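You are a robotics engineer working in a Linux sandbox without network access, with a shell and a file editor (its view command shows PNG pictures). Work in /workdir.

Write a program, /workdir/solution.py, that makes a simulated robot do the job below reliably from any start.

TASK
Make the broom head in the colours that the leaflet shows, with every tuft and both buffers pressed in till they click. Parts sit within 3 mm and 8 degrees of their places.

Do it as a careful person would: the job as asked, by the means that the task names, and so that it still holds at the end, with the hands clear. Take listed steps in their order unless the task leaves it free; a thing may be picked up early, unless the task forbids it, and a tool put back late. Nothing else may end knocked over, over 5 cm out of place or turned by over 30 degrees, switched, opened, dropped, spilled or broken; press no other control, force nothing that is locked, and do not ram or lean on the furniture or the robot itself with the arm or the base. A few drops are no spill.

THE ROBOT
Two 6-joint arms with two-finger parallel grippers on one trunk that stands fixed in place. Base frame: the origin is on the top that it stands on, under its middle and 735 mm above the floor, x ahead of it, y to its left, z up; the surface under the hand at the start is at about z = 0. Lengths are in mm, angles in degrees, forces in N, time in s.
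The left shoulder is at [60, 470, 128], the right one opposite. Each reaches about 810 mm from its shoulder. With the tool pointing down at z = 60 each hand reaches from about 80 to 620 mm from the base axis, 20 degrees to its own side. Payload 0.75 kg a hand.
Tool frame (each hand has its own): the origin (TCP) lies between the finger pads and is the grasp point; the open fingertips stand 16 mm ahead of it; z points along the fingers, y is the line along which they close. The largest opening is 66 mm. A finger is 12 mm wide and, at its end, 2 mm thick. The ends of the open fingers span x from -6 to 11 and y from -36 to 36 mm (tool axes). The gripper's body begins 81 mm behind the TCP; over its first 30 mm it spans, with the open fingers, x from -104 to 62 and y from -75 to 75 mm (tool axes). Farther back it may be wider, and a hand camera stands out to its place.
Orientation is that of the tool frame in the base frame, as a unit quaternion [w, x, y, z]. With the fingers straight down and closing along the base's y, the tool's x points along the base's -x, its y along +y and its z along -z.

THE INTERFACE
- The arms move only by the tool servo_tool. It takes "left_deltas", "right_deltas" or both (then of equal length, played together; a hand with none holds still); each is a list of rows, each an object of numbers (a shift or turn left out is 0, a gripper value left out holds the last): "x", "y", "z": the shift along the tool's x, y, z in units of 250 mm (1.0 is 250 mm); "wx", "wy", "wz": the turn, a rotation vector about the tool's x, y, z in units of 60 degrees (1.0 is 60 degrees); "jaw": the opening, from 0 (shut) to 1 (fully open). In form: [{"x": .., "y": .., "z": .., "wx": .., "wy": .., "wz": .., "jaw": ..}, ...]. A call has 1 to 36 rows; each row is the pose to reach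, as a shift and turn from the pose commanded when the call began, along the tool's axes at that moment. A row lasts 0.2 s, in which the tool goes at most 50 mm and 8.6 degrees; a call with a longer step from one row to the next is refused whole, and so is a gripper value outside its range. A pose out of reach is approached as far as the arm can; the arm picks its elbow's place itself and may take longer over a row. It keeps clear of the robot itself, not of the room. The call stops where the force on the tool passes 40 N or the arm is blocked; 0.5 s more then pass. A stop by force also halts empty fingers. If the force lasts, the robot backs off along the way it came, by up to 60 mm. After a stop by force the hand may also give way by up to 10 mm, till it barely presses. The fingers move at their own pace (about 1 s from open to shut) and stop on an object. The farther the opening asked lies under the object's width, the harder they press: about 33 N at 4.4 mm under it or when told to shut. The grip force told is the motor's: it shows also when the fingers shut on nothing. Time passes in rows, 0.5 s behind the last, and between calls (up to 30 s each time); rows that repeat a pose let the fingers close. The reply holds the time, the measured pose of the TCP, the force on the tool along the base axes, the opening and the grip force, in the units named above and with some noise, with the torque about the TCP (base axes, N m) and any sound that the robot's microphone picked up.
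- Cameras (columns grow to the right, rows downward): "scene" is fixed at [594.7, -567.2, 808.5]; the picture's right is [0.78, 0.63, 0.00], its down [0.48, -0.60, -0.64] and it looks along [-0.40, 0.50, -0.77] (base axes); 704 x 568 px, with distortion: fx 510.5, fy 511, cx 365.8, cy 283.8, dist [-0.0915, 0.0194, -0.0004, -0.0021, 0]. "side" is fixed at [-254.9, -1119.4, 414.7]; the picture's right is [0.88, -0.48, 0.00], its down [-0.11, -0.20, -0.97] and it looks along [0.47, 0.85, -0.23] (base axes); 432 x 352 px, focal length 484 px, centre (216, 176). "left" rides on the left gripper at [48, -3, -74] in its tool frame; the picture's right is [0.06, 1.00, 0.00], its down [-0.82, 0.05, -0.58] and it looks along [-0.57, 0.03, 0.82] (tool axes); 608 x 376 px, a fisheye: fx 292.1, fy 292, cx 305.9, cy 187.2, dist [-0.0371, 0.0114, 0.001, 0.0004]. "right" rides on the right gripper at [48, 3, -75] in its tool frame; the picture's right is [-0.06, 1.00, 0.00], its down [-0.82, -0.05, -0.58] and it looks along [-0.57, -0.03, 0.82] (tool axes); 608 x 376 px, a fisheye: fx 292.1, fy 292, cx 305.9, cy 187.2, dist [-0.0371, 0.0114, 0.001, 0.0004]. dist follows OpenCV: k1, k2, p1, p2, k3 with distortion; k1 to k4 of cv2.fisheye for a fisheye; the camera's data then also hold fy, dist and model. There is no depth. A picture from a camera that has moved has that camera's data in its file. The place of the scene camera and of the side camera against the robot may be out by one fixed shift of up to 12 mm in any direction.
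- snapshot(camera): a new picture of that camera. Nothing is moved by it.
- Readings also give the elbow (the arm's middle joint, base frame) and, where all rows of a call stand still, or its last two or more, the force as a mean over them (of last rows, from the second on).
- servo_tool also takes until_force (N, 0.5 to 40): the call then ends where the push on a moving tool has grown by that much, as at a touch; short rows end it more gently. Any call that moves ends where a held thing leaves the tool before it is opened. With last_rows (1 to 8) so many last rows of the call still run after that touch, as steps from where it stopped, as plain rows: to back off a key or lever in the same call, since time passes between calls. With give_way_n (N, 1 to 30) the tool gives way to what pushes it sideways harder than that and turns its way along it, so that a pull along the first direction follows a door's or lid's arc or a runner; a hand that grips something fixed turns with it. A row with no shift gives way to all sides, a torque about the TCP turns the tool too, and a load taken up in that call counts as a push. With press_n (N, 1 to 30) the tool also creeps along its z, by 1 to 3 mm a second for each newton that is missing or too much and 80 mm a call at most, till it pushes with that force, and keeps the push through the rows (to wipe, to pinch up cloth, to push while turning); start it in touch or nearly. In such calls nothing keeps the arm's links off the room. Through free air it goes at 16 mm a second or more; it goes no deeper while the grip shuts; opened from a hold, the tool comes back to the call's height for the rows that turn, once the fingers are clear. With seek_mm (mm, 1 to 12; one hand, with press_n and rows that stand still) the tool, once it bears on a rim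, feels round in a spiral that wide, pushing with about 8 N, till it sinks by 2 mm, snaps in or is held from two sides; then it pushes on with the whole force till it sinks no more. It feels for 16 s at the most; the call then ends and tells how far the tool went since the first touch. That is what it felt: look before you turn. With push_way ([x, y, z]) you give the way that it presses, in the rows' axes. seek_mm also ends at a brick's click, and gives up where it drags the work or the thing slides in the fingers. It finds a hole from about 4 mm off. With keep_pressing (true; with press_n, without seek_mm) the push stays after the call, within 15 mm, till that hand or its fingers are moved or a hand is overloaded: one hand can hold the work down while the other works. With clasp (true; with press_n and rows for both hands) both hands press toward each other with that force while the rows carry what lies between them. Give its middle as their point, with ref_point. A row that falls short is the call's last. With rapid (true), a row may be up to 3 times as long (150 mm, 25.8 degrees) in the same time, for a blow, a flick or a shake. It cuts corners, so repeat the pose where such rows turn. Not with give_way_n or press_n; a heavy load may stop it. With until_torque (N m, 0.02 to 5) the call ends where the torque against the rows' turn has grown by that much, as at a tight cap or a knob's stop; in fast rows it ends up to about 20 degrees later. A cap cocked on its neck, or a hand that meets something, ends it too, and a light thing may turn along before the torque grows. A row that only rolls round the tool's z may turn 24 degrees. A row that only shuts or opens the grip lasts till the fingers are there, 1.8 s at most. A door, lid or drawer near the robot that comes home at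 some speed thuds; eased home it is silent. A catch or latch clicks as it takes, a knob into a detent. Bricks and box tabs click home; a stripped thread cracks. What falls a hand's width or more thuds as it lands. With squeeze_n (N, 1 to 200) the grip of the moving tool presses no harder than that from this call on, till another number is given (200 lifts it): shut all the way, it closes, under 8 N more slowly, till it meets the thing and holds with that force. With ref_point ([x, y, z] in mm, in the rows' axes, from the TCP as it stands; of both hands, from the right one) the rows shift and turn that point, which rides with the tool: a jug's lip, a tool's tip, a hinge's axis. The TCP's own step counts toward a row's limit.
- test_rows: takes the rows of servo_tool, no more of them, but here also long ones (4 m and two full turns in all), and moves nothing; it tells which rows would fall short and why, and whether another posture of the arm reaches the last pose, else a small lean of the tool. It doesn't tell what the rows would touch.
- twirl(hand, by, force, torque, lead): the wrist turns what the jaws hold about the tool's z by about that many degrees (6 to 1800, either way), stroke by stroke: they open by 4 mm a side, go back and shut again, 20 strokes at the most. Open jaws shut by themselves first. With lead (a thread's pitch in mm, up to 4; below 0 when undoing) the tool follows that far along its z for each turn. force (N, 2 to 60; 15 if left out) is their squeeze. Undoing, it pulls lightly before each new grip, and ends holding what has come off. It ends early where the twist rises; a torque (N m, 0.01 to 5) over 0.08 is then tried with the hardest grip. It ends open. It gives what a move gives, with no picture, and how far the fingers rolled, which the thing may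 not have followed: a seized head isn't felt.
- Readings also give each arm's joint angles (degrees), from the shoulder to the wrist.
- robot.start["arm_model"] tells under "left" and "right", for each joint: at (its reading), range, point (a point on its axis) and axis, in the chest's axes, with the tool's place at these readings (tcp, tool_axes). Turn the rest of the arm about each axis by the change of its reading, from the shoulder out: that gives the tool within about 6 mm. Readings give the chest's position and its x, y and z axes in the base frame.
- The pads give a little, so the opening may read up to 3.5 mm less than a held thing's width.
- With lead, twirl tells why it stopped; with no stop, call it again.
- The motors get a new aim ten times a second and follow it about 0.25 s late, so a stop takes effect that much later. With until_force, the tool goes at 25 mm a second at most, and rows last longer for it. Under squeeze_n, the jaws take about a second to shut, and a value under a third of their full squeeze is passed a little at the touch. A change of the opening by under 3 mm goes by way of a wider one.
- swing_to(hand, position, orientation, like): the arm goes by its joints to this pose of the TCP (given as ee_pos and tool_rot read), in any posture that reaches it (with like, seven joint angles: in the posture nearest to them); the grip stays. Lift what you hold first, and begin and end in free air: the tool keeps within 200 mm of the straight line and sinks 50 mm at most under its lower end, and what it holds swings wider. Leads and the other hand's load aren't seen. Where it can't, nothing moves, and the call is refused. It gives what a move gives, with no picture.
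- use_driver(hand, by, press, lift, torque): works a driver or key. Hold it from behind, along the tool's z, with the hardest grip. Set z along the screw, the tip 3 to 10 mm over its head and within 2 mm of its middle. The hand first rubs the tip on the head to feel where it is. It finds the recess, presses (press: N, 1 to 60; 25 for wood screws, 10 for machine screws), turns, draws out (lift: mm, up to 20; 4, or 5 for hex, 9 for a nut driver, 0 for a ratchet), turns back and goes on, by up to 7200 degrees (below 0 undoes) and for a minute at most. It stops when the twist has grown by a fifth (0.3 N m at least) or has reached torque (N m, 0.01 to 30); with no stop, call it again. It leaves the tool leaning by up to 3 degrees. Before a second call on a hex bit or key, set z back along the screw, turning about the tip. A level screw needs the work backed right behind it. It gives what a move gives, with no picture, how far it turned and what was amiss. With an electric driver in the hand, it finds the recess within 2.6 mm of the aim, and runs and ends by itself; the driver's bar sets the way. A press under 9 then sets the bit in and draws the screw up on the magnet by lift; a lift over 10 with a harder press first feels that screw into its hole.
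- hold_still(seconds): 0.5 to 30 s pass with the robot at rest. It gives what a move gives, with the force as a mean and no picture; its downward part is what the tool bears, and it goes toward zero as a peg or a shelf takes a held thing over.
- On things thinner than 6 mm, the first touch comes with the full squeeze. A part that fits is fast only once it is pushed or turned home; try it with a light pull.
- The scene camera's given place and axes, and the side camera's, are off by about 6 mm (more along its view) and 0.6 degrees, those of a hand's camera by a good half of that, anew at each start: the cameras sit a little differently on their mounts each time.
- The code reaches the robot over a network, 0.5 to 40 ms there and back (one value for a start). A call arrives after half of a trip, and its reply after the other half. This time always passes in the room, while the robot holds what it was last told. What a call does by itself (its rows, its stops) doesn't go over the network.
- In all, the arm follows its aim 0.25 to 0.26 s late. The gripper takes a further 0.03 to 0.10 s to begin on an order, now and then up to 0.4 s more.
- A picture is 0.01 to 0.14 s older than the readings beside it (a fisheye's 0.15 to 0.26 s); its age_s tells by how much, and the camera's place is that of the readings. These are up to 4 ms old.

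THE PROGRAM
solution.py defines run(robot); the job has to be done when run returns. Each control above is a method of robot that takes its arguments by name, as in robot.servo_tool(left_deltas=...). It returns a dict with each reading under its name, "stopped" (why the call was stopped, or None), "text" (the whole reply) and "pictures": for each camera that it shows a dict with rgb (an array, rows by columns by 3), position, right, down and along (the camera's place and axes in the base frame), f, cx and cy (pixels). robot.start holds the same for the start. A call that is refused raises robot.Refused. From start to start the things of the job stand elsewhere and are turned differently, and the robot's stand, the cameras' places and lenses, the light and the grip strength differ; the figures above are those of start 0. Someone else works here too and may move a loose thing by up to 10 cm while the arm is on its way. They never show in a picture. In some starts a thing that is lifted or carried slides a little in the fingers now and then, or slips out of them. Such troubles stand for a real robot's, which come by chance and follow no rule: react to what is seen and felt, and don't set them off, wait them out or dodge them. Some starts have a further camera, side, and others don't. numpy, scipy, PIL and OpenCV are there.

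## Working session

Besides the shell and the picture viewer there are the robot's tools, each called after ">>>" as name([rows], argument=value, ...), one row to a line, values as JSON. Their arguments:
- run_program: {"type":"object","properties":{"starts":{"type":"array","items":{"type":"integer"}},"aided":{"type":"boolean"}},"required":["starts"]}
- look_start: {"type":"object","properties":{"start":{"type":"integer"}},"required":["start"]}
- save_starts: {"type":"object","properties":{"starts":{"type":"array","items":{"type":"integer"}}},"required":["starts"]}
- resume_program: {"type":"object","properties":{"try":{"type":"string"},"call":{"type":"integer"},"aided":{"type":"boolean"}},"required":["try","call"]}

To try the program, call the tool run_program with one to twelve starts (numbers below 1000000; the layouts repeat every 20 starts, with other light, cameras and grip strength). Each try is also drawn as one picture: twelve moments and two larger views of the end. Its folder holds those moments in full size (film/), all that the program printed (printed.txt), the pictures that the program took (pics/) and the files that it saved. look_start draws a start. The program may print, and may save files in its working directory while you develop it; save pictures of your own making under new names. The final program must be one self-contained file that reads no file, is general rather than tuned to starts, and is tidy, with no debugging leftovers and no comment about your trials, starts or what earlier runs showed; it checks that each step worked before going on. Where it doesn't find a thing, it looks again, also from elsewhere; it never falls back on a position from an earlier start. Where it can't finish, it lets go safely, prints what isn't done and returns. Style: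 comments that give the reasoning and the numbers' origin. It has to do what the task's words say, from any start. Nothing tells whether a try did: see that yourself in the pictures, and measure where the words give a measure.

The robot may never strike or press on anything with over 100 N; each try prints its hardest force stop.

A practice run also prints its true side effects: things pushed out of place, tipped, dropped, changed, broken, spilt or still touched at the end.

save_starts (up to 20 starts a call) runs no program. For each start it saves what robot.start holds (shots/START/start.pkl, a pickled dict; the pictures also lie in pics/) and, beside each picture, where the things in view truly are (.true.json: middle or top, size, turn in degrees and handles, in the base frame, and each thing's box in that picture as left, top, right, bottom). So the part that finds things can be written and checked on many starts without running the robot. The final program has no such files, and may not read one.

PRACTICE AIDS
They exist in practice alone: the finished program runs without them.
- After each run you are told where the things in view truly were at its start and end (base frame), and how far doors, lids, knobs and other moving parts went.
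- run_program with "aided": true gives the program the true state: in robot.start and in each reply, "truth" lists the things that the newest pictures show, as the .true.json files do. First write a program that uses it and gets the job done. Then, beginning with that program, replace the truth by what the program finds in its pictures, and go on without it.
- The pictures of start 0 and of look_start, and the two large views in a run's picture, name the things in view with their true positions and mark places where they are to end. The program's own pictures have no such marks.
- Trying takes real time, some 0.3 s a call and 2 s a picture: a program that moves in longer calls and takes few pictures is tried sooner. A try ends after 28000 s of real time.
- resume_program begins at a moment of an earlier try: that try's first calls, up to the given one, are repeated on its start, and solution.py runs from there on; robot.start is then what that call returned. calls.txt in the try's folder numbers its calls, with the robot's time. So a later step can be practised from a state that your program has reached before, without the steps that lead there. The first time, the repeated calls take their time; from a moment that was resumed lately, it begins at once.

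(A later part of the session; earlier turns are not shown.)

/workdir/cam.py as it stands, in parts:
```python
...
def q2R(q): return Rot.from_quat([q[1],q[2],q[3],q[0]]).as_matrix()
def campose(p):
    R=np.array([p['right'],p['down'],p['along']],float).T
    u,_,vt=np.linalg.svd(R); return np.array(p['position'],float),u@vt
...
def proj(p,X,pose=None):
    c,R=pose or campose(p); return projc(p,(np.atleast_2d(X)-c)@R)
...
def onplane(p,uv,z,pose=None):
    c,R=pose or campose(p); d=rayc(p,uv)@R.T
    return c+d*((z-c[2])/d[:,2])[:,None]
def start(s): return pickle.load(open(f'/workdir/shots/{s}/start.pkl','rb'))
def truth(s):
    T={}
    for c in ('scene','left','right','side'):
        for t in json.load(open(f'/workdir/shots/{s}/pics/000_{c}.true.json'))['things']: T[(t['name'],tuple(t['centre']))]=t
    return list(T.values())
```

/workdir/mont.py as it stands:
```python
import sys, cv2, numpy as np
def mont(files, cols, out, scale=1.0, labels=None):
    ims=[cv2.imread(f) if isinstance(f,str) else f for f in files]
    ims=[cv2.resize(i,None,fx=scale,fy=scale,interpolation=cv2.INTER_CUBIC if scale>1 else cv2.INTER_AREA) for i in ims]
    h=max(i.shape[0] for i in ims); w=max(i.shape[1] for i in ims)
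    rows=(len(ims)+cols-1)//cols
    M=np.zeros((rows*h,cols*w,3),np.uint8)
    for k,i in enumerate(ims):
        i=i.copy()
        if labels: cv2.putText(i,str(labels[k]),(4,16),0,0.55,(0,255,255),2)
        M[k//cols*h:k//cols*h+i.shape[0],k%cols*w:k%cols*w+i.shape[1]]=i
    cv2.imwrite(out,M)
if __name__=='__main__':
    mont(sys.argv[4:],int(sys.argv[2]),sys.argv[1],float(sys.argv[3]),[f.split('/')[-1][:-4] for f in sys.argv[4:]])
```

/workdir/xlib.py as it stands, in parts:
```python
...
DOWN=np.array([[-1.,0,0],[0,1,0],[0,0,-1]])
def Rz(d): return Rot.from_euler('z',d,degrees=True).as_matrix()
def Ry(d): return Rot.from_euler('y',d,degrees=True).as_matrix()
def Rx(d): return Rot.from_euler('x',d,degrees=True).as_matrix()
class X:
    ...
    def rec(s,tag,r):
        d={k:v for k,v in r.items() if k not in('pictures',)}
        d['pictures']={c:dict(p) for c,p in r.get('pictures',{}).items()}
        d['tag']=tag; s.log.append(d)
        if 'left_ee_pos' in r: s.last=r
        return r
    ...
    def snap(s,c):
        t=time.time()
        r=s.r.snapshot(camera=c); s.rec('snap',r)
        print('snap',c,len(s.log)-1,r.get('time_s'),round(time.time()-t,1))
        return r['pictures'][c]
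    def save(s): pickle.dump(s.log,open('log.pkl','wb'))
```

View /workdir/v/a.png

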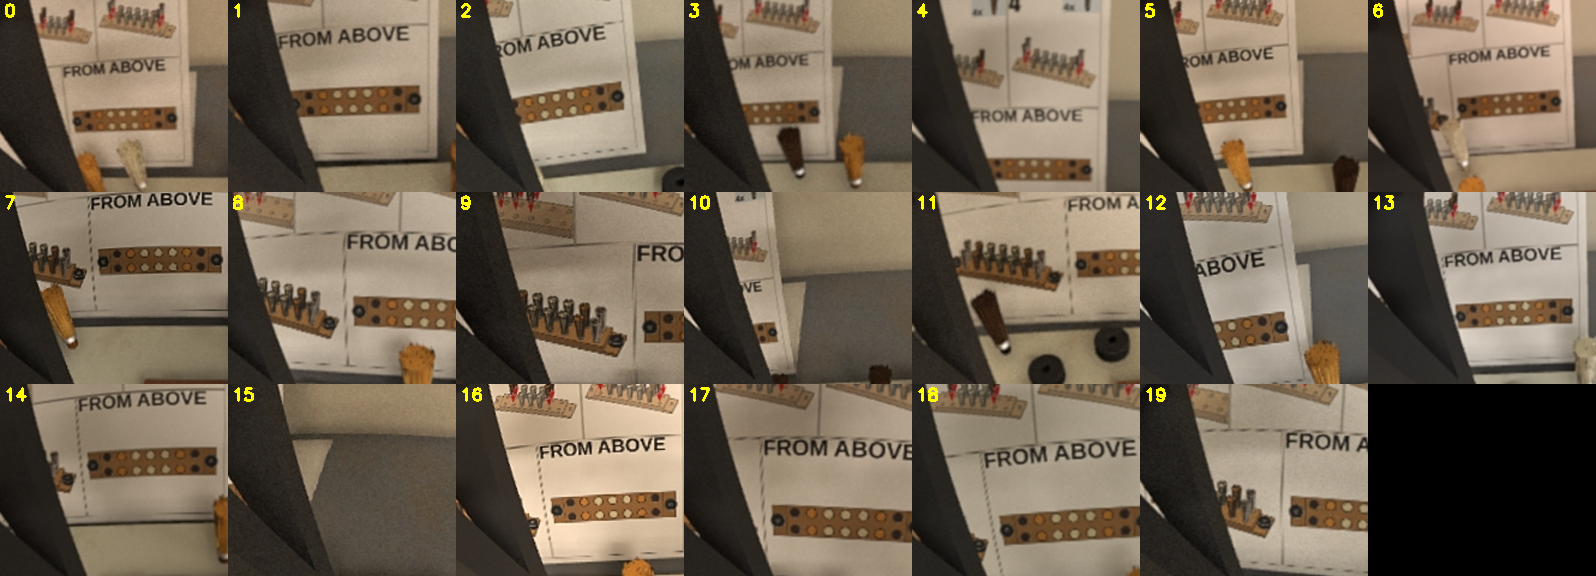

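```bash
cd /workdir; cat > g1.py <<'E'
from cam import *
from scipy.optimize import least_squares
L=pickle.load(open('runs/002_start0/log.pkl','rb'))
def holes(p):
    im=p['rgb'].astype(np.float32); r=cv2.GaussianBlur(im[...,0],(0,0),0.7)
    bg=cv2.morphologyEx(r,cv2.MORPH_CLOSE,cv2.getStructuringElement(cv2.MORPH_ELLIPSE,(41,41)))
    m=((r<0.68*bg)&(bg>100)).astype(np.uint8)
    n,lab,st,ce=cv2.connectedComponentsWithStats(m)
    out=[]
    for i in range(1,n):
        if 30<st[i,4]<1000 and st[i,4]>0.65*st[i,2]*st[i,3] and .5<st[i,2]/st[i,3]<2: out.append((*ce[i],st[i,4]))
    return np.array(out)
obs=[]
for i in (5,7,9,11,13):
    p=L[i]['pictures']['right']; h=holes(p); W=onplane(p,h[:,:2],40)
    k=(W[:,0]<300)&(W[:,0]>180)&(abs(W[:,1]+30)<170)
    h,W=h[k],W[k]
    print(i,W[:,:2].round().tolist())
    obs.append((p,h,W))
pickle.dump(obs,open('/tmp/obs.pkl','wb'))
E
python3 g1.py
```

```text
5 [[236.0, -86.0], [238.0, -47.0], [240.0, -9.0], [233.0, -125.0], [242.0, 30.0], [231.0, -165.0], [245.0, 68.0], [274.0, -128.0], [276.0, -89.0], [279.0, -50.0], [281.0, -11.0], [283.0, 27.0], [272.0, -168.0], [285.0, 65.0]]
7 [[236.0, -52.0], [232.0, -131.0], [234.0, -91.0], [238.0, -13.0], [240.0, 23.0], [279.0, 22.0], [274.0, -133.0], [275.0, -93.0], [276.0, -54.0], [278.0, -15.0]]
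9 [[236.0, -48.0], [234.0, -86.0], [237.0, -10.0], [277.0, -12.0], [275.0, -88.0], [276.0, -50.0], [274.0, -126.0]]
11 [[236.0, -124.0], [234.0, -162.0], [238.0, -87.0], [240.0, -51.0], [242.0, -15.0], [243.0, 21.0], [245.0, 55.0], [276.0, -127.0], [274.0, -165.0], [280.0, 19.0]]
13 [[235.0, -163.0], [236.0, -126.0], [238.0, -90.0], [239.0, -55.0], [241.0, -20.0], [242.0, 13.0], [274.0, -165.0], [275.0, -129.0]]
```

```bash
cd /workdir; cat > g2.py <<'E'
from cam import *
from scipy.optimize import least_squares
obs=pickle.load(open('/tmp/obs.pkl','rb'))
O=[]
for p,h,W in obs:
    j=np.round((W[:,1]+50)/38.5); i=np.where(W[:,0]-0.05*(W[:,1]+50)>257,.5,-.5)
    k=np.ones(len(h),bool)
    O.append((p,h[:,:2],i,j))
def res(v,show=False):
    a,b,x,y,z,yaw=v[:6]; out=[]
    for n,(p,uv,i,j) in enumerate(O):
        d=v[6+6*n:12+6*n]; c,R=campose(p); pose=(c+d[:3],Rot.from_rotvec(d[3:],degrees=True).as_matrix()@R)
        X=np.c_[i*a,j*b,0*i]@Rot.from_euler('z',yaw,degrees=True).as_matrix().T+[x,y,z]
        e=proj(p,X,pose)-uv
        if show: print(d.round(2),np.abs(e).max(1).round(1))
        out+=[e.ravel()/0.3,d[:3]/3,d[3:]/3]
    return np.concatenate(out)
r=least_squares(res,np.r_[38,38,257,-50,40,-3,np.zeros(30)],loss='cauchy')
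print(r.x[:6]); res(r.x,True)
E
python3 g2.py
```

```text
[ 42.36860529  40.32829256 259.9952241  -37.59169377  30.26134043
  -2.0699119 ]
[ 1.12 -0.23  1.04  1.81  0.45  1.74] [0.2 0.1 0.1 0.2 0.1 0.1 0.  0.1 0.1 0.1 0.1 0.1 0.2 0.1]
[ 0.6  -0.99 -0.28  3.49 -0.39  0.93] [0.2 0.1 0.2 0.1 1.7 0.  0.1 0.1 0.1 0.1]
[ 1.06 -0.2  -0.    3.25 -0.44  0.7 ] [0.1 0.2 0.  0.  0.1 0.1 2.2]
[-1.17  0.92  0.09  1.99  0.46  1.11] [0.1 0.1 0.3 0.1 0.1 0.  0.2 0.2 0.2 2.3]
[-2.57  0.48 -0.78  1.88  0.05  0.98] [0.3 0.  0.1 0.  0.  0.2 0.2 1.2]
```

```bash
cd /workdir
cat > kin.py <<'E'
SH={'left':np.array([60.,470,128]),'right':np.array([60.,-470,128])}
L1,L2,L3=305.85,300.,199.7
def ik(h,p,R):
    w=p-R[:,2]*L3-SH[h]; az=math.atan2(w[1],w[0]); r=math.hypot(w[0],w[1]); d=np.linalg.norm(w)
    if d>L1+L2-1: return None
    e1=math.atan2(w[2],r)+math.acos((d*d+L1*L1-L2*L2)/(2*d*L1))
    e2=math.atan2(w[2]-L1*math.sin(e1),r-L1*math.cos(e1))
    F=Rz(math.degrees(az))@Ry(-math.degrees(e2))
    M=F.T@R@np.array([[0,0,-1],[0,1,0],[1,0,0.]])
    a=Rot.from_matrix(M).as_euler('XYX',degrees=True)
    return np.r_[np.degrees([az,-e1,e1-e2]),a]
def fk(h,q):
    A=Rz(q[0])@Ry(q[1]); B=A@Ry(q[2]); C=B@Rx(q[3])@Ry(q[4])@Rx(q[5])
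    return SH[h]+A[:,0]*L1+B[:,0]*L2+C[:,0]*L3, C@np.array([[0,0,-1],[0,1,0],[1,0,0.]]).T
E
cat > e2.py <<'E'
def quat(R):
    q=Rot.from_matrix(R).as_quat(); return [float(q[3]),*map(float,q[:3])]
def run(robot):
    x=X(robot); rng=np.random.default_rng(1)
    def go(h,p,R,**k):
        x.go(h,p,R,**k); x.log[-1]['cmd']=(h,np.array(p,float),R)
    def swing(h,p,R):
        t=time.time(); r=robot.swing_to(hand=h,position=list(map(float,p)),orientation=quat(R)); x.rec('swing',r); x.cmd[h]=(np.array(p,float),R)
        x.log[-1]['cmd']=(h,np.array(p,float),R); print('swing',r['time_s'],r[h+'_ee_pos'],p,time.time()-t)
    try:
        swing('left',[300,450,280],DOWN); swing('right',[300,-450,280],DOWN)
        for h,s in (('right',-1),('left',1)):
            n=0; prev=x.cmd[h][0]
            while n<36:
                p=np.array([rng.uniform(200,400),s*rng.uniform(-70,330),rng.uniform(140,220)])
                R=Rz(rng.uniform(-70,70)-s*25)@Ry(-rng.uniform(-10,25))@Rx(rng.uniform(-8,8))@DOWN
                q=ik(h,p,R)
                if q is None or q[2]<22 or q[4]>120 or np.linalg.norm(p-prev)>220: continue
                if n%3!=0 and (abs(p[1])>130 or p[0]>290): continue
                go(h,p,R,hold=2); x.snap(h); prev=p; n+=1
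                if n%6==0:
                    for k in range(6):
                        p=p+rng.normal(0,3,3); go(h,p,R,hold=1)
                    x.snap(h)
            for k in range(10):
                x.rec('hold',robot.hold_still(seconds=0.5)) if k<3 else go(h,p+[0,0,(k-2)*2],R,hold=0)
            swing(h,p,R)
            swing(h,[300,450*s,280],DOWN)
    finally: x.save()
E
python3 - <<'E'
exec(open('xlib.py').read()); exec(open('kin.py').read())
L=pickle.load(open('runs/002_start0/log.pkl','rb'))
for r in L[:12]:
  if 'left_ee_pos' in r:
    for h in('left','right'):
        p,R=np.array(r[h+'_ee_pos']),q2R(r[h+'_tool_rot']); q=ik(h,p,R); print(h,q.round(1),r[h+'_joint angles'],(fk(h,q)[0]-p).round(2))
E
cat xlib.py kin.py e2.py > solution.py
```

```text
left [-53.2 -53.8  39.6  -0.  105.6 -52.8] [53.2, 25.0, 0.0, 50.7, 0.0, 105.6, 52.8] [-0.  0.  0.]
right [ 3.750e+01 -8.370e+01  7.260e+01 -1.000e-01  1.022e+02  3.720e+01] [37.4, -5.0, 0.0, 83.9, 0.0, 102.2, 37.2] [0. 0. 0.]
left [-35.  -90.6  87.7  -0.4  92.9 -35.4] [35.1, -11.8, 0.0, 98.9, 0.4, 93.0, 35.3] [-0. -0.  0.]
right [ 3.750e+01 -8.380e+01  7.260e+01 -1.000e-01  1.022e+02  3.720e+01] [37.4, -5.0, 0.0, 83.8, 0.0, 102.3, 37.2] [0. 0. 0.]
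left [-35.  -90.7  87.7  -0.4  92.9 -35.4] [35.1, -11.9, 0.0, 98.9, 0.4, 93.0, 35.3] [-0.  0. -0.]
right [ 3.740e+01 -8.380e+01  7.310e+01 -1.000e-01  1.012e+02  3.720e+01] [37.4, -5.1, 0.0, 84.4, 0.0, 101.2, 37.2] [-0. -0. -0.]
left [-35.  -90.7  87.8  -0.4  92.9 -35.4] [35.1, -11.9, 0.0, 98.9, 0.4, 93.0, 35.3] [-0. -0.  0.]
right [ 68.1 -58.9  51.2  -0.5  98.   67.7] [68.1, 19.9, 0.0, 62.3, -0.4, 98.2, 67.7] [ 0.  0. -0.]
left [-35.  -90.7  87.8  -0.4  92.9 -35.4] [35.0, -11.9, 0.0, 99.0, 0.4, 93.0, 35.3] [-0. -0.  0.]
right [ 59.2 -51.1  47.9  21.4 105.3  62.8] [59.3, 27.7, 0.0, 59.1, 21.4, 105.4, 62.9] [-0. -0.  0.]
left [-35.  -90.7  87.8  -0.4  92.9 -35.4] [35.0, -11.9, 0.0, 99.0, 0.4, 93.0, 35.3] [-0. -0.  0.]
right [ 58.2 -49.3  57.7  20.7  94.5  57.4] [58.2, 29.5, 0.0, 68.9, 20.7, 94.6, 57.4] [-0. -0.  0.]
left [-35.  -90.7  87.7  -0.4  93.  -35.4] [35.0, -12.0, 0.0, 99.0, 0.4, 93.0, 35.3] [ 0. -0.  0.]
right [ 60.5 -68.3  89.1  -0.1  69.8  60.4] [60.4, 10.5, 0.0, 100.3, 0.0, 69.8, 60.3] [ 0. -0.  0.]
```

>>> run_program(starts=[0,4,13])

```text
start 0: the program ran to its end; ended at 274 s after 254 calls; force stops 0; side effects: none; picture: runs/003_start0/film.png
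truly, at the start (base frame, mm): cream tuft middle [442.0, 222.0, 52.0], turned -105.0 degrees; cream tuft middle [431.0, 50.0, 52.0], turned -146.0 degrees; cream tuft middle [492.0, -181.0, 52.0], turned 169.0 degrees; cream tuft middle [389.0, 356.0, 52.0], turned -37.0 degrees; cream tuft middle [277.0, 340.0, 52.0], turned -142.0 degrees; cream tuft middle [489.0, 203.0, 52.0], turned -110.0 degrees; golden tuft middle [475.0, -134.0, 52.0], turned 113.0 degrees; golden tuft middle [426.0, -136.0, 52.0], turned 140.0 degrees; golden tuft middle [291.0, -349.0, 52.0], turned -60.0 degrees; golden tuft middle [508.0, -299.0, 52.0], turned -86.0 degrees; dark brown tuft middle [419.0, 3.0, 52.0], turned 23.0 degrees; dark brown tuft middle [422.0, -411.0, 52.0], turned 90.0 degrees; dark brown tuft middle [336.0, -424.0, 52.0], turned -122.0 degrees; dark brown tuft middle [322.0, 185.0, 52.0], turned -77.0 degrees; rubber buffer middle [288.0, 245.0, 20.0], turned -88.0 degrees; rubber buffer middle [316.0, -281.0, 20.0], turned 147.0 degrees
truly, at the end (base frame, mm): cream tuft middle [442.0, 222.0, 52.0], turned -105.0 degrees; cream tuft middle [431.0, 50.0, 52.0], turned -146.0 degrees; cream tuft middle [492.0, -181.0, 52.0], turned 169.0 degrees; cream tuft middle [389.0, 356.0, 52.0], turned -37.0 degrees; cream tuft middle [277.0, 340.0, 52.0], turned -142.0 degrees; cream tuft middle [489.0, 203.0, 52.0], turned -110.0 degrees; golden tuft middle [475.0, -134.0, 52.0], turned 113.0 degrees; golden tuft middle [426.0, -136.0, 52.0], turned 140.0 degrees; golden tuft middle [291.0, -349.0, 52.0], turned -60.0 degrees; golden tuft middle [508.0, -299.0, 52.0], turned -86.0 degrees; dark brown tuft middle [419.0, 3.0, 52.0], turned 23.0 degrees; dark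 brown tuft middle [422.0, -411.0, 52.0], turned 90.0 degrees; dark brown tuft middle [336.0, -424.0, 52.0], turned -122.0 degrees; dark brown tuft middle [322.0, 185.0, 52.0], turned -77.0 degrees; rubber buffer middle [288.0, 245.0, 20.0], turned -88.0 degrees; rubber buffer middle [316.0, -281.0, 20.0], turned 147.0 degrees
4 to [213.2  -1.1 165. ] err [ -0.2   0.6 -19.5] [2.11 0.66 0.45] F [1.3, -5.2, -0.1] gap 66.0 None [] 1.5
snap left 227 None 1.3
left t 248.5 n 5 to [236.5  49.  194.9] err [ -1.8  -2.  -15.4] [1.82 0.68 0.17] F [0.7, -3.9, 0.1] gap 66.0 None [] 1.7
snap left 229 None 1.3
left t 251.4 n 10 to [310.9  75.7 182.4] err [-4.1  0.6 -8.1] [1.2  0.77 0.06] F [-3.3, 3.2, -0.4] gap 66.0 None [] 2.4
snap left 231 None 1.3
left t 255.7 n 17 to [209.4  25.3 173.7] err [-0.2  4.1 -9.3] [ 1.4   0.34 -0.01] F [0.5, 4.8, -1.6] gap 66.0 None [] 3.7
snap left 233 None 1.8
left t 257.6 n 5 to [262.8   4.9 157.6] err [ -1.2   2.4 -10.2] [ 1.39  0.39 -0.  ] F [-2.8, 4.2, -0.1] gap 66.0 None [] 1.6
snap left 235 None 1.3
left t 258.6 n 1 to [262.4   6.9 160.9] err [ -1.3   1.  -13.2] [1.62 0.62 0.1 ] F [-0.2, -0.4, -0.3] gap 66.0 None [] 0.7
left t 259.5 n 1 to [260.2   8.  164. ] err [  0.4   0.8 -16. ] [ 1.85  0.72 -0.03] F [-0.1, -1.3, -0.9] gap 66.0 None [] 0.8
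left t 260.4 n 1 to [260.1   5.7 161.8] err [  0.5   3.1 -13.7] [ 1.85  0.72 -0.03] F [0.3, 0.0, -0.5] gap 66.0 None [] 0.8
left t 261.3 n 1 to [259.2   2.6 167.8] err [ 1.4  2.6 -9.4] [ 1.27  0.38 -0.11] F [-2.4, 4.4, -2.1] gap 66.0 None [] 0.8
left t 262.2 n 1 to [257.5   3.8 168.4] err [  2.3   0.9 -10.2] [ 1.15  0.39 -0.11] F [1.3, -1.5, 1.6] gap 66.0 None [] 0.8
left t 263.1 n 1 to [259.4   2.6 164.5] err [ 0.8  1.2 -6.5] [ 1.04  0.27 -0.11] F [0.5, 0.6, 0.2] gap 66.0 None [] 0.8
snap left 242 None 1.2
left t 266.9 n 1 to [259.4   2.6 166.5] err [ 0.3  1.4 -9.2] [ 1.04  0.27 -0.11] F [0.1, 1.9, 0.3] gap 66.0 None [] 0.5
left t 267.6 n 1 to [259.4   2.6 168.5] err [  0.1   2.1 -11.1] [ 1.27  0.49 -0.23] F [-2.4, 3.1, -0.8] gap 66.0 None [] 0.4
left t 268.3 n 1 to [259.4   2.6 170.5] err [  0.    2.8 -11.9] [ 1.5   0.49 -0.24] F [-2.1, 4.7, -1.5] gap 66.0 None [] 0.5
left t 269.0 n 1 to [259.4   2.6 172.5] err [ -0.3   3.  -11.5] [ 1.61  0.6  -0.25] F [-2.1, 3.4, -0.8] gap 66.0 None [] 0.6
left t 269.7 n 1 to [259.4   2.6 174.5] err [ -0.4   3.  -11.6] [ 1.61  0.6  -0.25] F [-1.8, 3.1, -0.8] gap 66.0 None [] 0.5
left t 270.5 n 1 to [259.4   2.6 176.5] err [ -0.2   2.7 -11.2] [ 1.5   0.49 -0.24] F [-2.0, 4.6, -1.6] gap 66.0 None [] 1.4
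left t 271.2 n 1 to [259.4   2.6 178.5] err [-0.1  2.2 -9.5] [ 1.27  0.49 -0.35] F [-0.9, 4.5, -0.7] gap 66.0 None [] 0.6
swing 271.9 [260.2, 3.1, 158.6] [259.39175279   2.64784884 164.48500885] 0.6856887340545654
swing 273.8 [302.2, 448.2, 275.6] [300, 450, 280] 1.7056148052215576

start 4: the program ran to its end; ended at 277 s after 254 calls; force stops 0; side effects: none; picture: runs/003_start4/film.png
truly, at the start (base frame, mm): cream tuft middle [381.0, -48.0, 52.0], turned -169.0 degrees; cream tuft middle [240.0, 211.0, 52.0], turned -54.0 degrees; cream tuft middle [421.0, 83.0, 52.0], turned 175.0 degrees; cream tuft middle [245.0, 151.0, 52.0], turned -162.0 degrees; cream tuft middle [320.0, 304.0, 52.0], turned -134.0 degrees; cream tuft middle [347.0, -101.0, 52.0], turned 178.0 degrees; golden tuft middle [411.0, -305.0, 52.0], turned 75.0 degrees; golden tuft middle [405.0, -253.0, 52.0], turned 108.0 degrees; golden tuft middle [422.0, -372.0, 52.0], turned -89.0 degrees; golden tuft middle [423.0, -165.0, 52.0], turned 92.0 degrees; dark brown tuft middle [394.0, -120.0, 52.0], turned -95.0 degrees; dark brown tuft middle [314.0, -463.0, 52.0], turned 100.0 degrees; dark brown tuft middle [365.0, -172.0, 52.0], turned -16.0 degrees; dark brown tuft middle [428.0, 215.0, 52.0], turned -132.0 degrees; rubber buffer middle [378.0, 297.0, 20.0], turned -9.0 degrees; rubber buffer middle [238.0, -326.0, 20.0], turned 39.0 degrees
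truly, at the end (base frame, mm): cream tuft middle [381.0, -48.0, 52.0], turned -169.0 degrees; cream tuft middle [240.0, 211.0, 52.0], turned -54.0 degrees; cream tuft middle [421.0, 83.0, 52.0], turned 175.0 degrees; cream tuft middle [245.0, 151.0, 52.0], turned -162.0 degrees; cream tuft middle [320.0, 304.0, 52.0], turned -134.0 degrees; cream tuft middle [347.0, -101.0, 52.0], turned 178.0 degrees; golden tuft middle [411.0, -305.0, 52.0], turned 75.0 degrees; golden tuft middle [405.0, -253.0, 52.0], turned 108.0 degrees; golden tuft middle [422.0, -372.0, 52.0], turned -89.0 degrees; golden tuft middle [423.0, -165.0, 52.0], turned 92.0 degrees; dark brown tuft middle [394.0, -120.0, 52.0], turned -95.0 degrees; dark brown tuft middle [314.0, -463.0, 52.0], turned 100.0 degrees; dark brown tuft middle [365.0, -172.0, 52.0], turned -16.0 degrees; dark brown tuft middle [428.0, 215.0, 52.0], turned -132.0 degrees; rubber buffer middle [378.0, 297.0, 20.0], turned -9.0 degrees; rubber buffer middle [238.0, -326.0, 20.0], turned 39.0 degrees
ft t 249.1 n 4 to [213.2  -1.1 165. ] err [ -0.7  -0.7 -17.8] [1.99 0.9  0.43] F [0.9, -3.1, 0.1] gap 66.0 None [] 1.6
snap left 227 None 1.3
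left t 251.0 n 5 to [236.5  49.  194.9] err [ -0.5  -1.6 -14.5] [1.66 0.49 0.3 ] F [1.4, -4.7, -0.1] gap 66.0 None [] 1.8
snap left 229 None 1.3
left t 254.0 n 10 to [310.9  75.7 182.4] err [-3.6  0.1 -8.8] [ 1.04  0.78 -0.1 ] F [-1.6, 1.8, 1.1] gap 66.0 None [] 2.1
snap left 231 None 1.5
left t 258.3 n 17 to [209.4  25.3 173.7] err [-0.5  3.9 -9.5] [ 1.56  0.49 -0.34] F [-0.3, 4.2, -1.3] gap 66.0 None [] 3.2
snap left 233 None 2.0
left t 260.3 n 5 to [262.8   4.9 157.6] err [-1.1  3.  -9.4] [1.27 0.28 0.23] F [-2.2, 4.5, -1.5] gap 66.0 None [] 1.4
snap left 235 None 1.3
left t 261.2 n 1 to [262.4   6.9 160.9] err [ -0.9   1.3 -12.7] [1.39 0.4  0.23] F [-1.1, 0.7, -1.1] gap 66.0 None [] 0.9
left t 262.1 n 1 to [260.2   8.  164. ] err [  0.8   1.2 -15.8] [1.74 0.5  0.21] F [0.1, -0.8, -0.4] gap 66.0 None [] 0.6
left t 263.1 n 1 to [260.1   5.7 161.8] err [  0.8   3.4 -13.4] [1.62 0.51 0.22] F [-2.1, 3.3, -1.2] gap 66.0 None [] 0.6
left t 264.0 n 1 to [259.2   2.6 167.8] err [  1.4   4.  -10.7] [1.15 0.28 0.01] F [-1.3, 4.6, -1.6] gap 66.0 None [] 0.6
left t 264.9 n 1 to [257.5   3.8 168.4] err [  1.8   2.1 -11. ] [1.15 0.28 0.01] F [0.1, 0.0, -0.3] gap 66.0 None [] 0.6
left t 265.8 n 1 to [259.4   2.6 164.5] err [ 0.5  2.1 -7.2] [0.92 0.17 0.02] F [-0.3, -0.1, 0.7] gap 66.0 None [] 0.6
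snap left 242 None 1.3
left t 269.6 n 1 to [259.4   2.6 166.5] err [ 0.2  2.5 -9.7] [1.04 0.28 0.01] F [-1.9, 2.4, -1.1] gap 66.0 None [] 0.5
left t 270.3 n 1 to [259.4   2.6 168.5] err [ -0.6   3.6 -10.5] [ 1.27  0.38 -0.11] F [-2.0, 3.6, -0.7] gap 66.0 None [] 0.7
left t 271.1 n 1 to [259.4   2.6 170.5] err [ -0.5   3.3 -10.8] [ 1.27  0.27 -0.11] F [-0.6, 2.6, 0.2] gap 66.0 None [] 0.6
left t 271.8 n 1 to [259.4   2.6 172.5] err [ -0.2   3.  -10.2] [ 1.15  0.27 -0.11] F [-1.8, 4.8, -0.5] gap 66.0 None [] 0.5
left t 272.5 n 1 to [259.4   2.6 174.5] err [ -0.3   3.1 -11.2] [ 1.27  0.27 -0.11] F [-2.4, 3.5, -1.6] gap 66.0 None [] 0.6
left t 273.2 n 1 to [259.4   2.6 176.5] err [ -0.2   2.9 -11.8] [ 1.26  0.26 -0.22] F [-1.5, 4.2, -0.4] gap 66.0 None [] 1.2
left t 274.0 n 1 to [259.4   2.6 178.5] err [ -0.1   2.6 -10.5] [ 1.26  0.26 -0.22] F [-2.1, 5.1, -2.1] gap 66.0 None [] 0.6
swing 274.8 [259.9, 3.3, 157.7] [259.39175279   2.64784884 164.48500885] 0.5222759246826172
swing 276.7 [302.1, 448.9, 276.2] [300, 450, 280] 1.3652448654174805

start 13: the program ran to its end; ended at 276 s after 254 calls; force stops 0; side effects: none; picture: runs/003_start13/film.png
truly, at the start (base frame, mm): cream tuft middle [327.0, 395.0, 52.0], turned -3.0 degrees; cream tuft middle [411.0, 212.0, 52.0], turned -13.0 degrees; cream tuft middle [435.0, -206.0, 52.0], turned 103.0 degrees; cream tuft middle [413.0, 134.0, 52.0], turned -26.0 degrees; cream tuft middle [391.0, 364.0, 52.0], turned 122.0 degrees; cream tuft middle [413.0, 271.0, 52.0], turned -137.0 degrees; golden tuft middle [411.0, -363.0, 52.0], turned 178.0 degrees; golden tuft middle [242.0, -207.0, 52.0], turned -128.0 degrees; golden tuft middle [318.0, 64.0, 52.0], turned -86.0 degrees; golden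 tuft middle [362.0, -87.0, 52.0], turned 80.0 degrees; dark brown tuft middle [258.0, 402.0, 52.0], turned -45.0 degrees; dark brown tuft middle [422.0, -36.0, 52.0], turned -82.0 degrees; dark brown tuft middle [440.0, -303.0, 52.0], turned -44.0 degrees; dark brown tuft middle [293.0, 20.0, 52.0], turned 0.0 degrees; rubber buffer middle [372.0, 70.0, 20.0], turned -175.0 degrees; rubber buffer middle [417.0, -137.0, 20.0], turned -42.0 degrees
truly, at the end (base frame, mm): cream tuft middle [327.0, 395.0, 52.0], turned -3.0 degrees; cream tuft middle [411.0, 212.0, 52.0], turned -13.0 degrees; cream tuft middle [435.0, -206.0, 52.0], turned 103.0 degrees; cream tuft middle [413.0, 134.0, 52.0], turned -26.0 degrees; cream tuft middle [391.0, 364.0, 52.0], turned 122.0 degrees; cream tuft middle [413.0, 271.0, 52.0], turned -137.0 degrees; golden tuft middle [411.0, -363.0, 52.0], turned 178.0 degrees; golden tuft middle [242.0, -207.0, 52.0], turned -128.0 degrees; golden tuft middle [318.0, 64.0, 52.0], turned -86.0 degrees; golden tuft middle [362.0, -87.0, 52.0], turned 80.0 degrees; dark brown tuft middle [258.0, 402.0, 52.0], turned -45.0 degrees; dark brown tuft middle [422.0, -36.0, 52.0], turned -82.0 degrees; dark brown tuft middle [440.0, -303.0, 52.0], turned -44.0 degrees; dark brown tuft middle [293.0, 20.0, 52.0], turned 0.0 degrees; rubber buffer middle [372.0, 70.0, 20.0], turned -175.0 degrees; rubber buffer middle [417.0, -137.0, 20.0], turned -42.0 degrees
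 t 248.3 n 4 to [213.2  -1.1 165. ] err [ -0.   -1.  -15.5] [2.   0.9  0.32] F [1.0, -4.9, -0.6] gap 65.9 None [] 1.2
snap left 227 None 1.3
left t 250.2 n 5 to [236.5  49.  194.9] err [ -0.8   0.1 -13.6] [1.69 0.58 0.07] F [1.0, -2.6, -1.6] gap 65.9 None [] 1.3
snap left 229 None 1.5
left t 253.2 n 10 to [310.9  75.7 182.4] err [-2.2  0.6 -5.1] [ 1.36  0.77 -0.11] F [-2.8, 3.3, -1.9] gap 65.9 None [] 2.4
snap left 231 None 1.5
left t 257.5 n 17 to [209.4  25.3 173.7] err [-0.9  3.6 -8.4] [ 1.34  0.34 -0.28] F [-0.3, 3.9, -0.6] gap 65.9 None [] 2.7
snap left 233 None 2.0
left t 259.5 n 5 to [262.8   4.9 157.6] err [-1.7  1.3 -9.4] [1.16 0.17 0.13] F [-1.7, 4.5, -2.2] gap 65.9 None [] 1.6
snap left 235 None 1.3
left t 260.4 n 1 to [262.4   6.9 160.9] err [ -2.1   0.2 -12.6] [ 1.5   0.38 -0.  ] F [-0.5, 0.4, -0.7] gap 65.9 None [] 0.8
left t 261.3 n 1 to [260.2   8.  164. ] err [ -0.6   0.5 -15.8] [1.85 0.61 0.09] F [0.7, -1.4, -0.1] gap 65.9 None [] 0.8
left t 262.2 n 1 to [260.1   5.7 161.8] err [ -0.6   2.7 -13.5] [1.85 0.61 0.09] F [-0.5, 1.9, -2.5] gap 65.9 None [] 0.8
left t 263.2 n 1 to [259.2   2.6 167.8] err [ -0.1   3.4 -10.7] [1.39 0.28 0.12] F [-1.2, 3.4, -1.8] gap 65.9 None [] 0.8
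left t 264.1 n 1 to [257.5   3.8 168.4] err [  1.2   1.8 -10.9] [1.39 0.28 0.12] F [-0.5, 2.2, -0.8] gap 65.9 None [] 0.7
left t 265.0 n 1 to [259.4   2.6 164.5] err [-0.2  1.5 -7.3] [0.92 0.06 0.14] F [-0.6, 0.0, 0.8] gap 65.9 None [] 0.6
snap left 242 None 1.3
left t 268.8 n 1 to [259.4   2.6 166.5] err [ -0.5   1.9 -10. ] [1.04 0.28 0.01] F [-0.9, 1.2, 0.2] gap 65.9 None [] 0.5
left t 269.5 n 1 to [259.4   2.6 168.5] err [ -0.9   2.7 -12. ] [1.27 0.39 0.11] F [-0.3, 1.1, -0.8] gap 65.9 None [] 0.5
left t 270.2 n 1 to [259.4   2.6 170.5] err [ -1.5   3.1 -12.2] [ 1.5   0.38 -0.  ] F [-1.3, 3.6, -1.4] gap 65.9 None [] 0.6
left t 270.9 n 1 to [259.4   2.6 172.5] err [ -1.3   3.2 -12.4] [ 1.5   0.38 -0.  ] F [-0.8, 3.9, -1.2] gap 65.9 None [] 0.7
left t 271.6 n 1 to [259.4   2.6 174.5] err [ -1.1   2.9 -10.8] [ 1.39  0.39 -0.  ] F [-2.4, 3.3, -0.9] gap 65.9 None [] 0.6
left t 272.4 n 1 to [259.4   2.6 176.5] err [ -1.2   2.7 -10.4] [ 1.27  0.27 -0.11] F [-1.7, 3.8, -1.4] gap 65.9 None [] 1.4
left t 273.1 n 1 to [259.4   2.6 178.5] err [-1.2  2.5 -9.9] [ 1.27  0.27 -0.11] F [-2.1, 4.3, -1.9] gap 65.9 None [] 0.5
swing 273.8 [259.2, 3.2, 158.5] [259.39175279   2.64784884 164.48500885] 0.7012298107147217
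swing 275.7 [302.1, 448.9, 275.8] [300, 450, 280] 1.7066547870635986
```

```bash
cd /workdir; ls runs; grep swing runs/*start4/printed.txt
```

```text
002_start0
003_start0
003_start13
003_start4
swing 1.9 [302.0, 449.0, 276.6] [300, 450, 280] 1.820455551147461
swing 3.3 [301.5, -448.4, 276.3] [300, -450, 280] 1.1802659034729004
swing 139.2 [291.8, 3.6, 119.2] [293.1099496    3.3273332  134.57447226] 1.3652417659759521
swing 141.2 [301.5, -448.5, 276.2] [300, -450, 280] 1.553879737854004
swing 274.8 [259.9, 3.3, 157.7] [259.39175279   2.64784884 164.48500885] 0.5222759246826172
swing 276.7 [302.1, 448.9, 276.2] [300, 450, 280] 1.3652448654174805
```

```bash
cd /workdir
cat > f1.py <<'E'
exec(open('xlib.py').read()); exec(open('kin.py').read())
np.set_printoptions(suppress=True,linewidth=160,precision=2)
L=pickle.load(open('runs/003_start4/log.pkl','rb'))
prev={}
rows=[]
for r in L:
    if 'cmd' not in r: continue
    h,p,R=r['cmd']; qc=ik(h,p,R); q=ik(h,np.array(r[h+'_ee_pos']),q2R(r[h+'_tool_rot']))
    if h in prev and h=='right': rows.append((r['tag'],q,q-prev[h],qc-q))
    prev[h]=q
for t,q,dq,e in rows[:22]+rows[-16:]: print(t[:2],q.round(),dq.round(1),e)
E
python3 f1.py
```

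```text
go [ 33. -90. 107.  -0.  72. -54.] [ 28.    9.3  16.2  -0.3 -27.5 -59.4] [ 0.35 -0.44 -0.16  0.21  0.03 -0.27]
go [ 68. -75.  87. -10.  76.  28.] [ 35.1  15.6 -19.9 -10.    3.4  82.7] [ 0.11 -0.3  -1.12 -0.1   0.09  0.25]
go [ 64. -72.  83.   1.  77.  20.] [-4.2  2.2 -4.4 11.5  1.4 -8.5] [-0.08 -0.24 -1.07  0.12 -0.02 -0.01]
go [ 62. -64.  70.   9.  84.  46.] [ -2.4   8.7 -13.    7.7   7.   25.9] [-0.17 -0.67 -0.69  0.25 -0.01  0.16]
go [ 65. -68.  78.  -5.  85.  25.] [  3.7  -3.9   8.4 -14.2   1.  -20.5] [ 0.24 -1.6  -0.15 -0.19  0.1  -0.26]
go [ 66. -53.  47. -12. 104.  86.] [  0.8  14.4 -30.4  -6.8  18.6  60.3] [ 0.16 -0.6  -0.78 -0.19  0.11  0.29]
go [ 66. -53.  49. -12. 102.  86.] [ 0.   0.   1.1 -0.1 -1.4  0. ] [-0.4  -1.16  0.3  -0.05 -0.22  0.06]
go [ 66. -53.  50. -12. 102.  86.] [-0.5  0.   1.4  0.  -0.8 -0. ] [-0.34 -1.76  0.01 -0.12 -0.08 -0.24]
go [ 66. -53.  49. -12. 102.  86.] [ 0.  -0.  -0.4  0.   0.7 -0.1] [ 0.15 -1.34 -0.69 -0.13  0.05  0.21]
go [ 66. -53.  49. -12. 103.  86.] [ 0.4 -0.1 -0.7 -0.1  0.4  0.3] [ 0.17 -0.88 -0.68 -0.02  0.08  0.17]
go [ 66. -53.  49. -12. 103.  86.] [-0.  -0.   0.   0.  -0.1  0. ] [ 0.23 -0.86 -0.58 -0.04  0.09  0.25]
go [ 66. -53.  49. -12. 102.  86.] [-0.  -0.   0.   0.  -0.1  0. ] [ 0.08 -0.47 -1.01 -0.09  0.21  0.07]
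go [ 50. -96. 108. -12.  62.  21.] [-16.3 -43.1  58.9   0.3 -40.5 -65. ] [-0.27 -0.75 -0.34  0.12 -0.2  -0.59]
go [ 72. -69.  84. -12.  73.  43.] [ 22.7  27.1 -24.   -0.   11.2  21.9] [ 0.11 -0.17 -1.17  0.19  0.14  0.17]
go [ 72. -55.  59.   2.  81.  42.] [ -0.1  14.6 -24.6  14.    7.8  -0.9] [-0.24 -0.51 -0.79  0.32 -0.08  0.06]
go [ 58. -90. 100.   4.  60. -27.] [-14.1 -34.9  40.7   1.9 -20.7 -69.4] [-0.32 -1.15 -0.25  0.35  0.15 -0.4 ]
go [ 72. -62.  71.  -7.  81.  14.] [ 14.2  27.6 -28.6 -11.3  21.   41.4] [ 0.08 -0.24 -1.19 -0.1   0.14  0.14]
go [ 68. -62.  65. -13.  83.  69.] [-4.2  0.  -6.  -5.7  1.4 54.7] [-0.17 -0.82 -0.57 -0.41 -0.13  0.41]
go [ 68. -62.  66. -13.  82.  69.] [-0.2 -0.   0.7 -0.  -0.7 -0.1] [-0.22 -1.46  0.09 -0.4  -0.16  0.37]
go [ 67. -62.  67. -13.  81.  69.] [-0.8  0.   0.9  0.  -0.8 -0.1] [-0.2  -1.8   0.13 -0.38 -0.19 -0.21]
go [ 67. -62.  67. -13.  81.  69.] [ 0.  -0.1  0.2 -0.   0.   0. ] [-0.04 -1.28 -0.79 -0.34  0.13 -0.14]
go [ 67. -62.  67. -13.  82.  68.] [-0.2  0.1 -0.2 -0.   0.5 -0.4] [-0.23 -1.85 -0.43 -0.24 -0.16 -0.22]
go [ 63. -36.  32.   2. 103.   2.] [ -15.2   25.4  -35.7   23.4    7.6 -118.4] [-0.19 -0.27 -1.6   0.09  0.33 -0.4 ]
go [ 63. -33.  27.   2. 105.   2.] [ 0.   3.4 -5.2  0.   1.8  0. ] [-0.18 -0.58 -1.    0.09  0.03 -0.35]
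go [ 63. -34.  31.   2. 103.   1.] [-0.6 -1.   4.  -0.1 -2.  -0.7] [-0.24 -2.11 -0.31  0.06 -0.03 -0.4 ]
go [ 63. -34.  28.   2. 104.   1.] [ 0.2  0.1 -2.2  0.   1.2  0.1] [ 0.18 -0.7  -0.92  0.15  0.06  0.12]
go [ 63. -34.  29.   2. 103.   1.] [ 0.1  0.   1.1  0.  -0.9  0.1] [ 0.22 -1.72  0.1   0.13 -0.19  0.15]
go [ 63. -33.  29.   2. 103.   1.] [ 0.   0.1 -0.1  0.   0.3  0. ] [ 0.14 -1.79 -0.21  0.1  -0.06  0.08]
go [ 63. -33.  28.   2. 104.   1.] [ 0.   0.4 -1.5 -0.   0.6  0. ] [-0.2  -0.78 -0.64  0.1  -0.12 -0.28]
go [ 63. -33.  28.   2. 104.   1.] [-0.   0.1 -0.3  0.1  0.3 -0. ] [-0.18 -0.76 -0.9   0.04  0.03 -0.26]
go [ 63. -33.  27.   2. 105.   1.] [-0.   0.1 -0.9 -0.1  0.7  0. ] [-0.18 -0.8  -0.56  0.1  -0.17 -0.25]
go [ 63. -33.  26.   2. 105.   1.] [ 0.   0.1 -0.4 -0.   0.3 -0.1] [-0.2  -0.75 -0.78  0.11 -0.01 -0.17]
go [ 63. -32.  25.   2. 106.   1.] [-0.   0.5 -1.6  0.   1.1  0. ] [-0.18 -1.1   0.16  0.11 -0.6  -0.17]
go [ 63. -32.  25.   2. 106.   1.] [-0.  -0.2  0.2 -0.   0.  -0. ] [-0.17 -0.79 -0.65  0.11 -0.1  -0.14]
go [ 63. -32.  24.   2. 107.   1.] [ 0.   0.3 -1.   0.   0.7  0. ] [-0.17 -0.93 -0.34  0.11 -0.28 -0.15]
go [ 63. -32.  24.   2. 107.   1.] [ 0.  -0.  -0.3  0.   0.3  0. ] [-0.18 -0.76 -0.71  0.11 -0.07 -0.15]
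sw [ 63. -32.  27.   2. 104.   1.] [-0.   0.2  3.3  0.1 -3.2 -0.1] [-0.15 -1.86  0.33  0.02 -0.36 -0.24]
sw [  5. -99.  91.   0. 100.   5.] [-58.  -67.4  63.6  -2.3  -4.    3.6] [-0.24 -0.92  0.01 -0.1  -0.24  0.08]
```

```bash
cd /workdir; cat > g3.py <<'E'
from cam import *
exec(open('xlib.py').read()); exec(open('kin.py').read())
from scipy.optimize import least_squares
from scipy import ndimage as ndi
np.set_printoptions(suppress=True,linewidth=160,precision=2)
def ortho(p,z,x0,x1,y0,y1,res=1.,pose=None):
    xs=np.arange(x0,x1,res); ys=np.arange(y0,y1,res); X,Y=np.meshgrid(xs,ys,indexing='ij')
    uv=proj(p,np.c_[X.ravel(),Y.ravel(),np.full(X.size,z)],pose).astype(np.float32).reshape(*X.shape,2)
    return cv2.remap(p['rgb'],uv[...,0],uv[...,1],cv2.INTER_LINEAR)
def circle(p,c0,z,rad,pose=None):
    im=p.setdefault('_l',np.log(cv2.GaussianBlur(p['rgb'][...,0].astype(np.float32),(0,0),0.6)+5))
    a=np.arange(32)*np.pi/16; e=np.c_[np.cos(a),np.sin(a)]; rr=np.arange(rad-3,rad+3.01,.2); c=np.array(c0,float)
    for it in range(3):
        P=c+e[:,None]*rr[None,:,None]; uv=proj(p,np.c_[P.reshape(-1,2),np.full(P.size//2,z)],pose).reshape(32,-1,2).astype(np.float32)
        v=np.exp(cv2.remap(im,uv[...,0],uv[...,1],cv2.INTER_LINEAR)); g=ndi.gaussian_filter1d(v,1.5,axis=1,order=1)
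        k=g.argmax(1); r=rr[k]; A=np.c_[e,np.ones(32)]; w=np.ones(32)
        for _ in range(5):
            s=np.linalg.lstsq(A*w[:,None],r*w,rcond=None)[0]; w=1/np.sqrt(1+((r-A@s)/.4)**2)
        c+=s[:2]
    return c,s[2],np.mean(abs(r-A@s)<.6)
def find(p,z=30):
    o=ortho(p,z,150,480,-450,450).astype(np.float32); r=np.log(o[...,0]+8)
    yy,xx=np.mgrid[-12:13,-12:13]; d=np.hypot(xx,yy)
    inn=cv2.filter2D(r,-1,((d<5)/np.sum(d<5)).astype(np.float32)); ring=cv2.erode(cv2.GaussianBlur(r,(0,0),1),((d>9.5)&(d<11)).astype(np.uint8))
    s=ring-inn; pk=np.argwhere((s==ndi.maximum_filter(s,15))&(s>0.2)); out=[]
    for i,j in pk:
        c,rad,q=circle(p,(150+i,-450+j),z,7)
        if q>.8 and 5.5<rad<8.5: out.append((*c,rad,*proj(p,[*c,z])[0]))
    return np.array(out).reshape(-1,5)
if __name__=='__main__':
  for s in (0,4,13):
    L=pickle.load(open(f'runs/003_start{s}/log.pkl','rb')); S=[]
    for i,r in enumerate(L):
        if r['tag']=='snap':
            h,p=list(r['pictures'].items())[0]; H=find(p); p.pop('_l',0)
            S.append(dict(h=h,p=p,H=H,r=L[i-1],i=i))
    pickle.dump(S,open(f'/tmp/S{s}.pkl','wb')); print([len(x['H']) for x in S], np.median(np.concatenate([x['H'][:,2] for x in S])))
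    im=np.full((330,900,3),255,np.uint8)
    for x in S:
        for q in x['H']: cv2.circle(im,(int(q[1]+450),int(q[0]-150)),1,(255,0,0) if x['h']=='left' else (0,0,255),-1)
    cv2.imwrite(f'v/h{s}.png',im)
  from mont import mont
  mont([f'v/h{s}.png' for s in (0,4,13)],1,'v/a.png',1)
E
time python3 g3.py
```

```text
[12, 18, 18, 11, 16, 13, 12, 14, 16, 18, 12, 19, 12, 12, 5, 10, 15, 8, 13, 13, 15, 17, 11, 12, 10, 15, 14, 16, 12, 19, 8, 10, 7, 15, 15, 11, 9, 11, 15, 13, 12, 8, 5, 12, 15, 7, 11, 17, 18, 10, 7, 19, 11, 17, 8, 7, 16, 15, 14, 5, 20, 16, 16, 11, 9, 15, 6, 19, 17, 18, 12, 13, 11, 11, 17, 17, 18, 16, 15, 12, 16, 16, 14, 14] 6.649003086468321
[10, 11, 13, 17, 12, 6, 6, 12, 13, 17, 8, 10, 10, 11, 5, 12, 9, 16, 12, 15, 14, 14, 9, 9, 7, 12, 12, 11, 9, 11, 8, 6, 4, 19, 19, 7, 8, 8, 7, 8, 11, 10, 2, 7, 11, 5, 9, 17, 14, 16, 10, 12, 7, 13, 7, 6, 16, 13, 10, 3, 18, 11, 11, 12, 6, 13, 3, 17, 17, 16, 10, 5, 10, 9, 14, 16, 14, 7, 17, 15, 15, 7, 14, 15] 6.598122861934663
[11, 12, 12, 17, 11, 7, 6, 14, 13, 19, 12, 15, 14, 11, 6, 18, 14, 13, 17, 20, 18, 15, 10, 13, 5, 20, 20, 19, 5, 11, 13, 6, 5, 14, 14, 5, 12, 6, 13, 6, 10, 9, 4, 6, 9, 7, 7, 16, 13, 11, 14, 14, 5, 12, 6, 6, 13, 10, 11, 5, 14, 14, 13, 12, 9, 6, 5, 13, 17, 16, 8, 8, 11, 12, 10, 13, 15, 9, 15, 18, 12, 10, 13, 14] 6.830821202765089
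real	0m23.637s
user	0m42.340s
sys	0m2.007s
```

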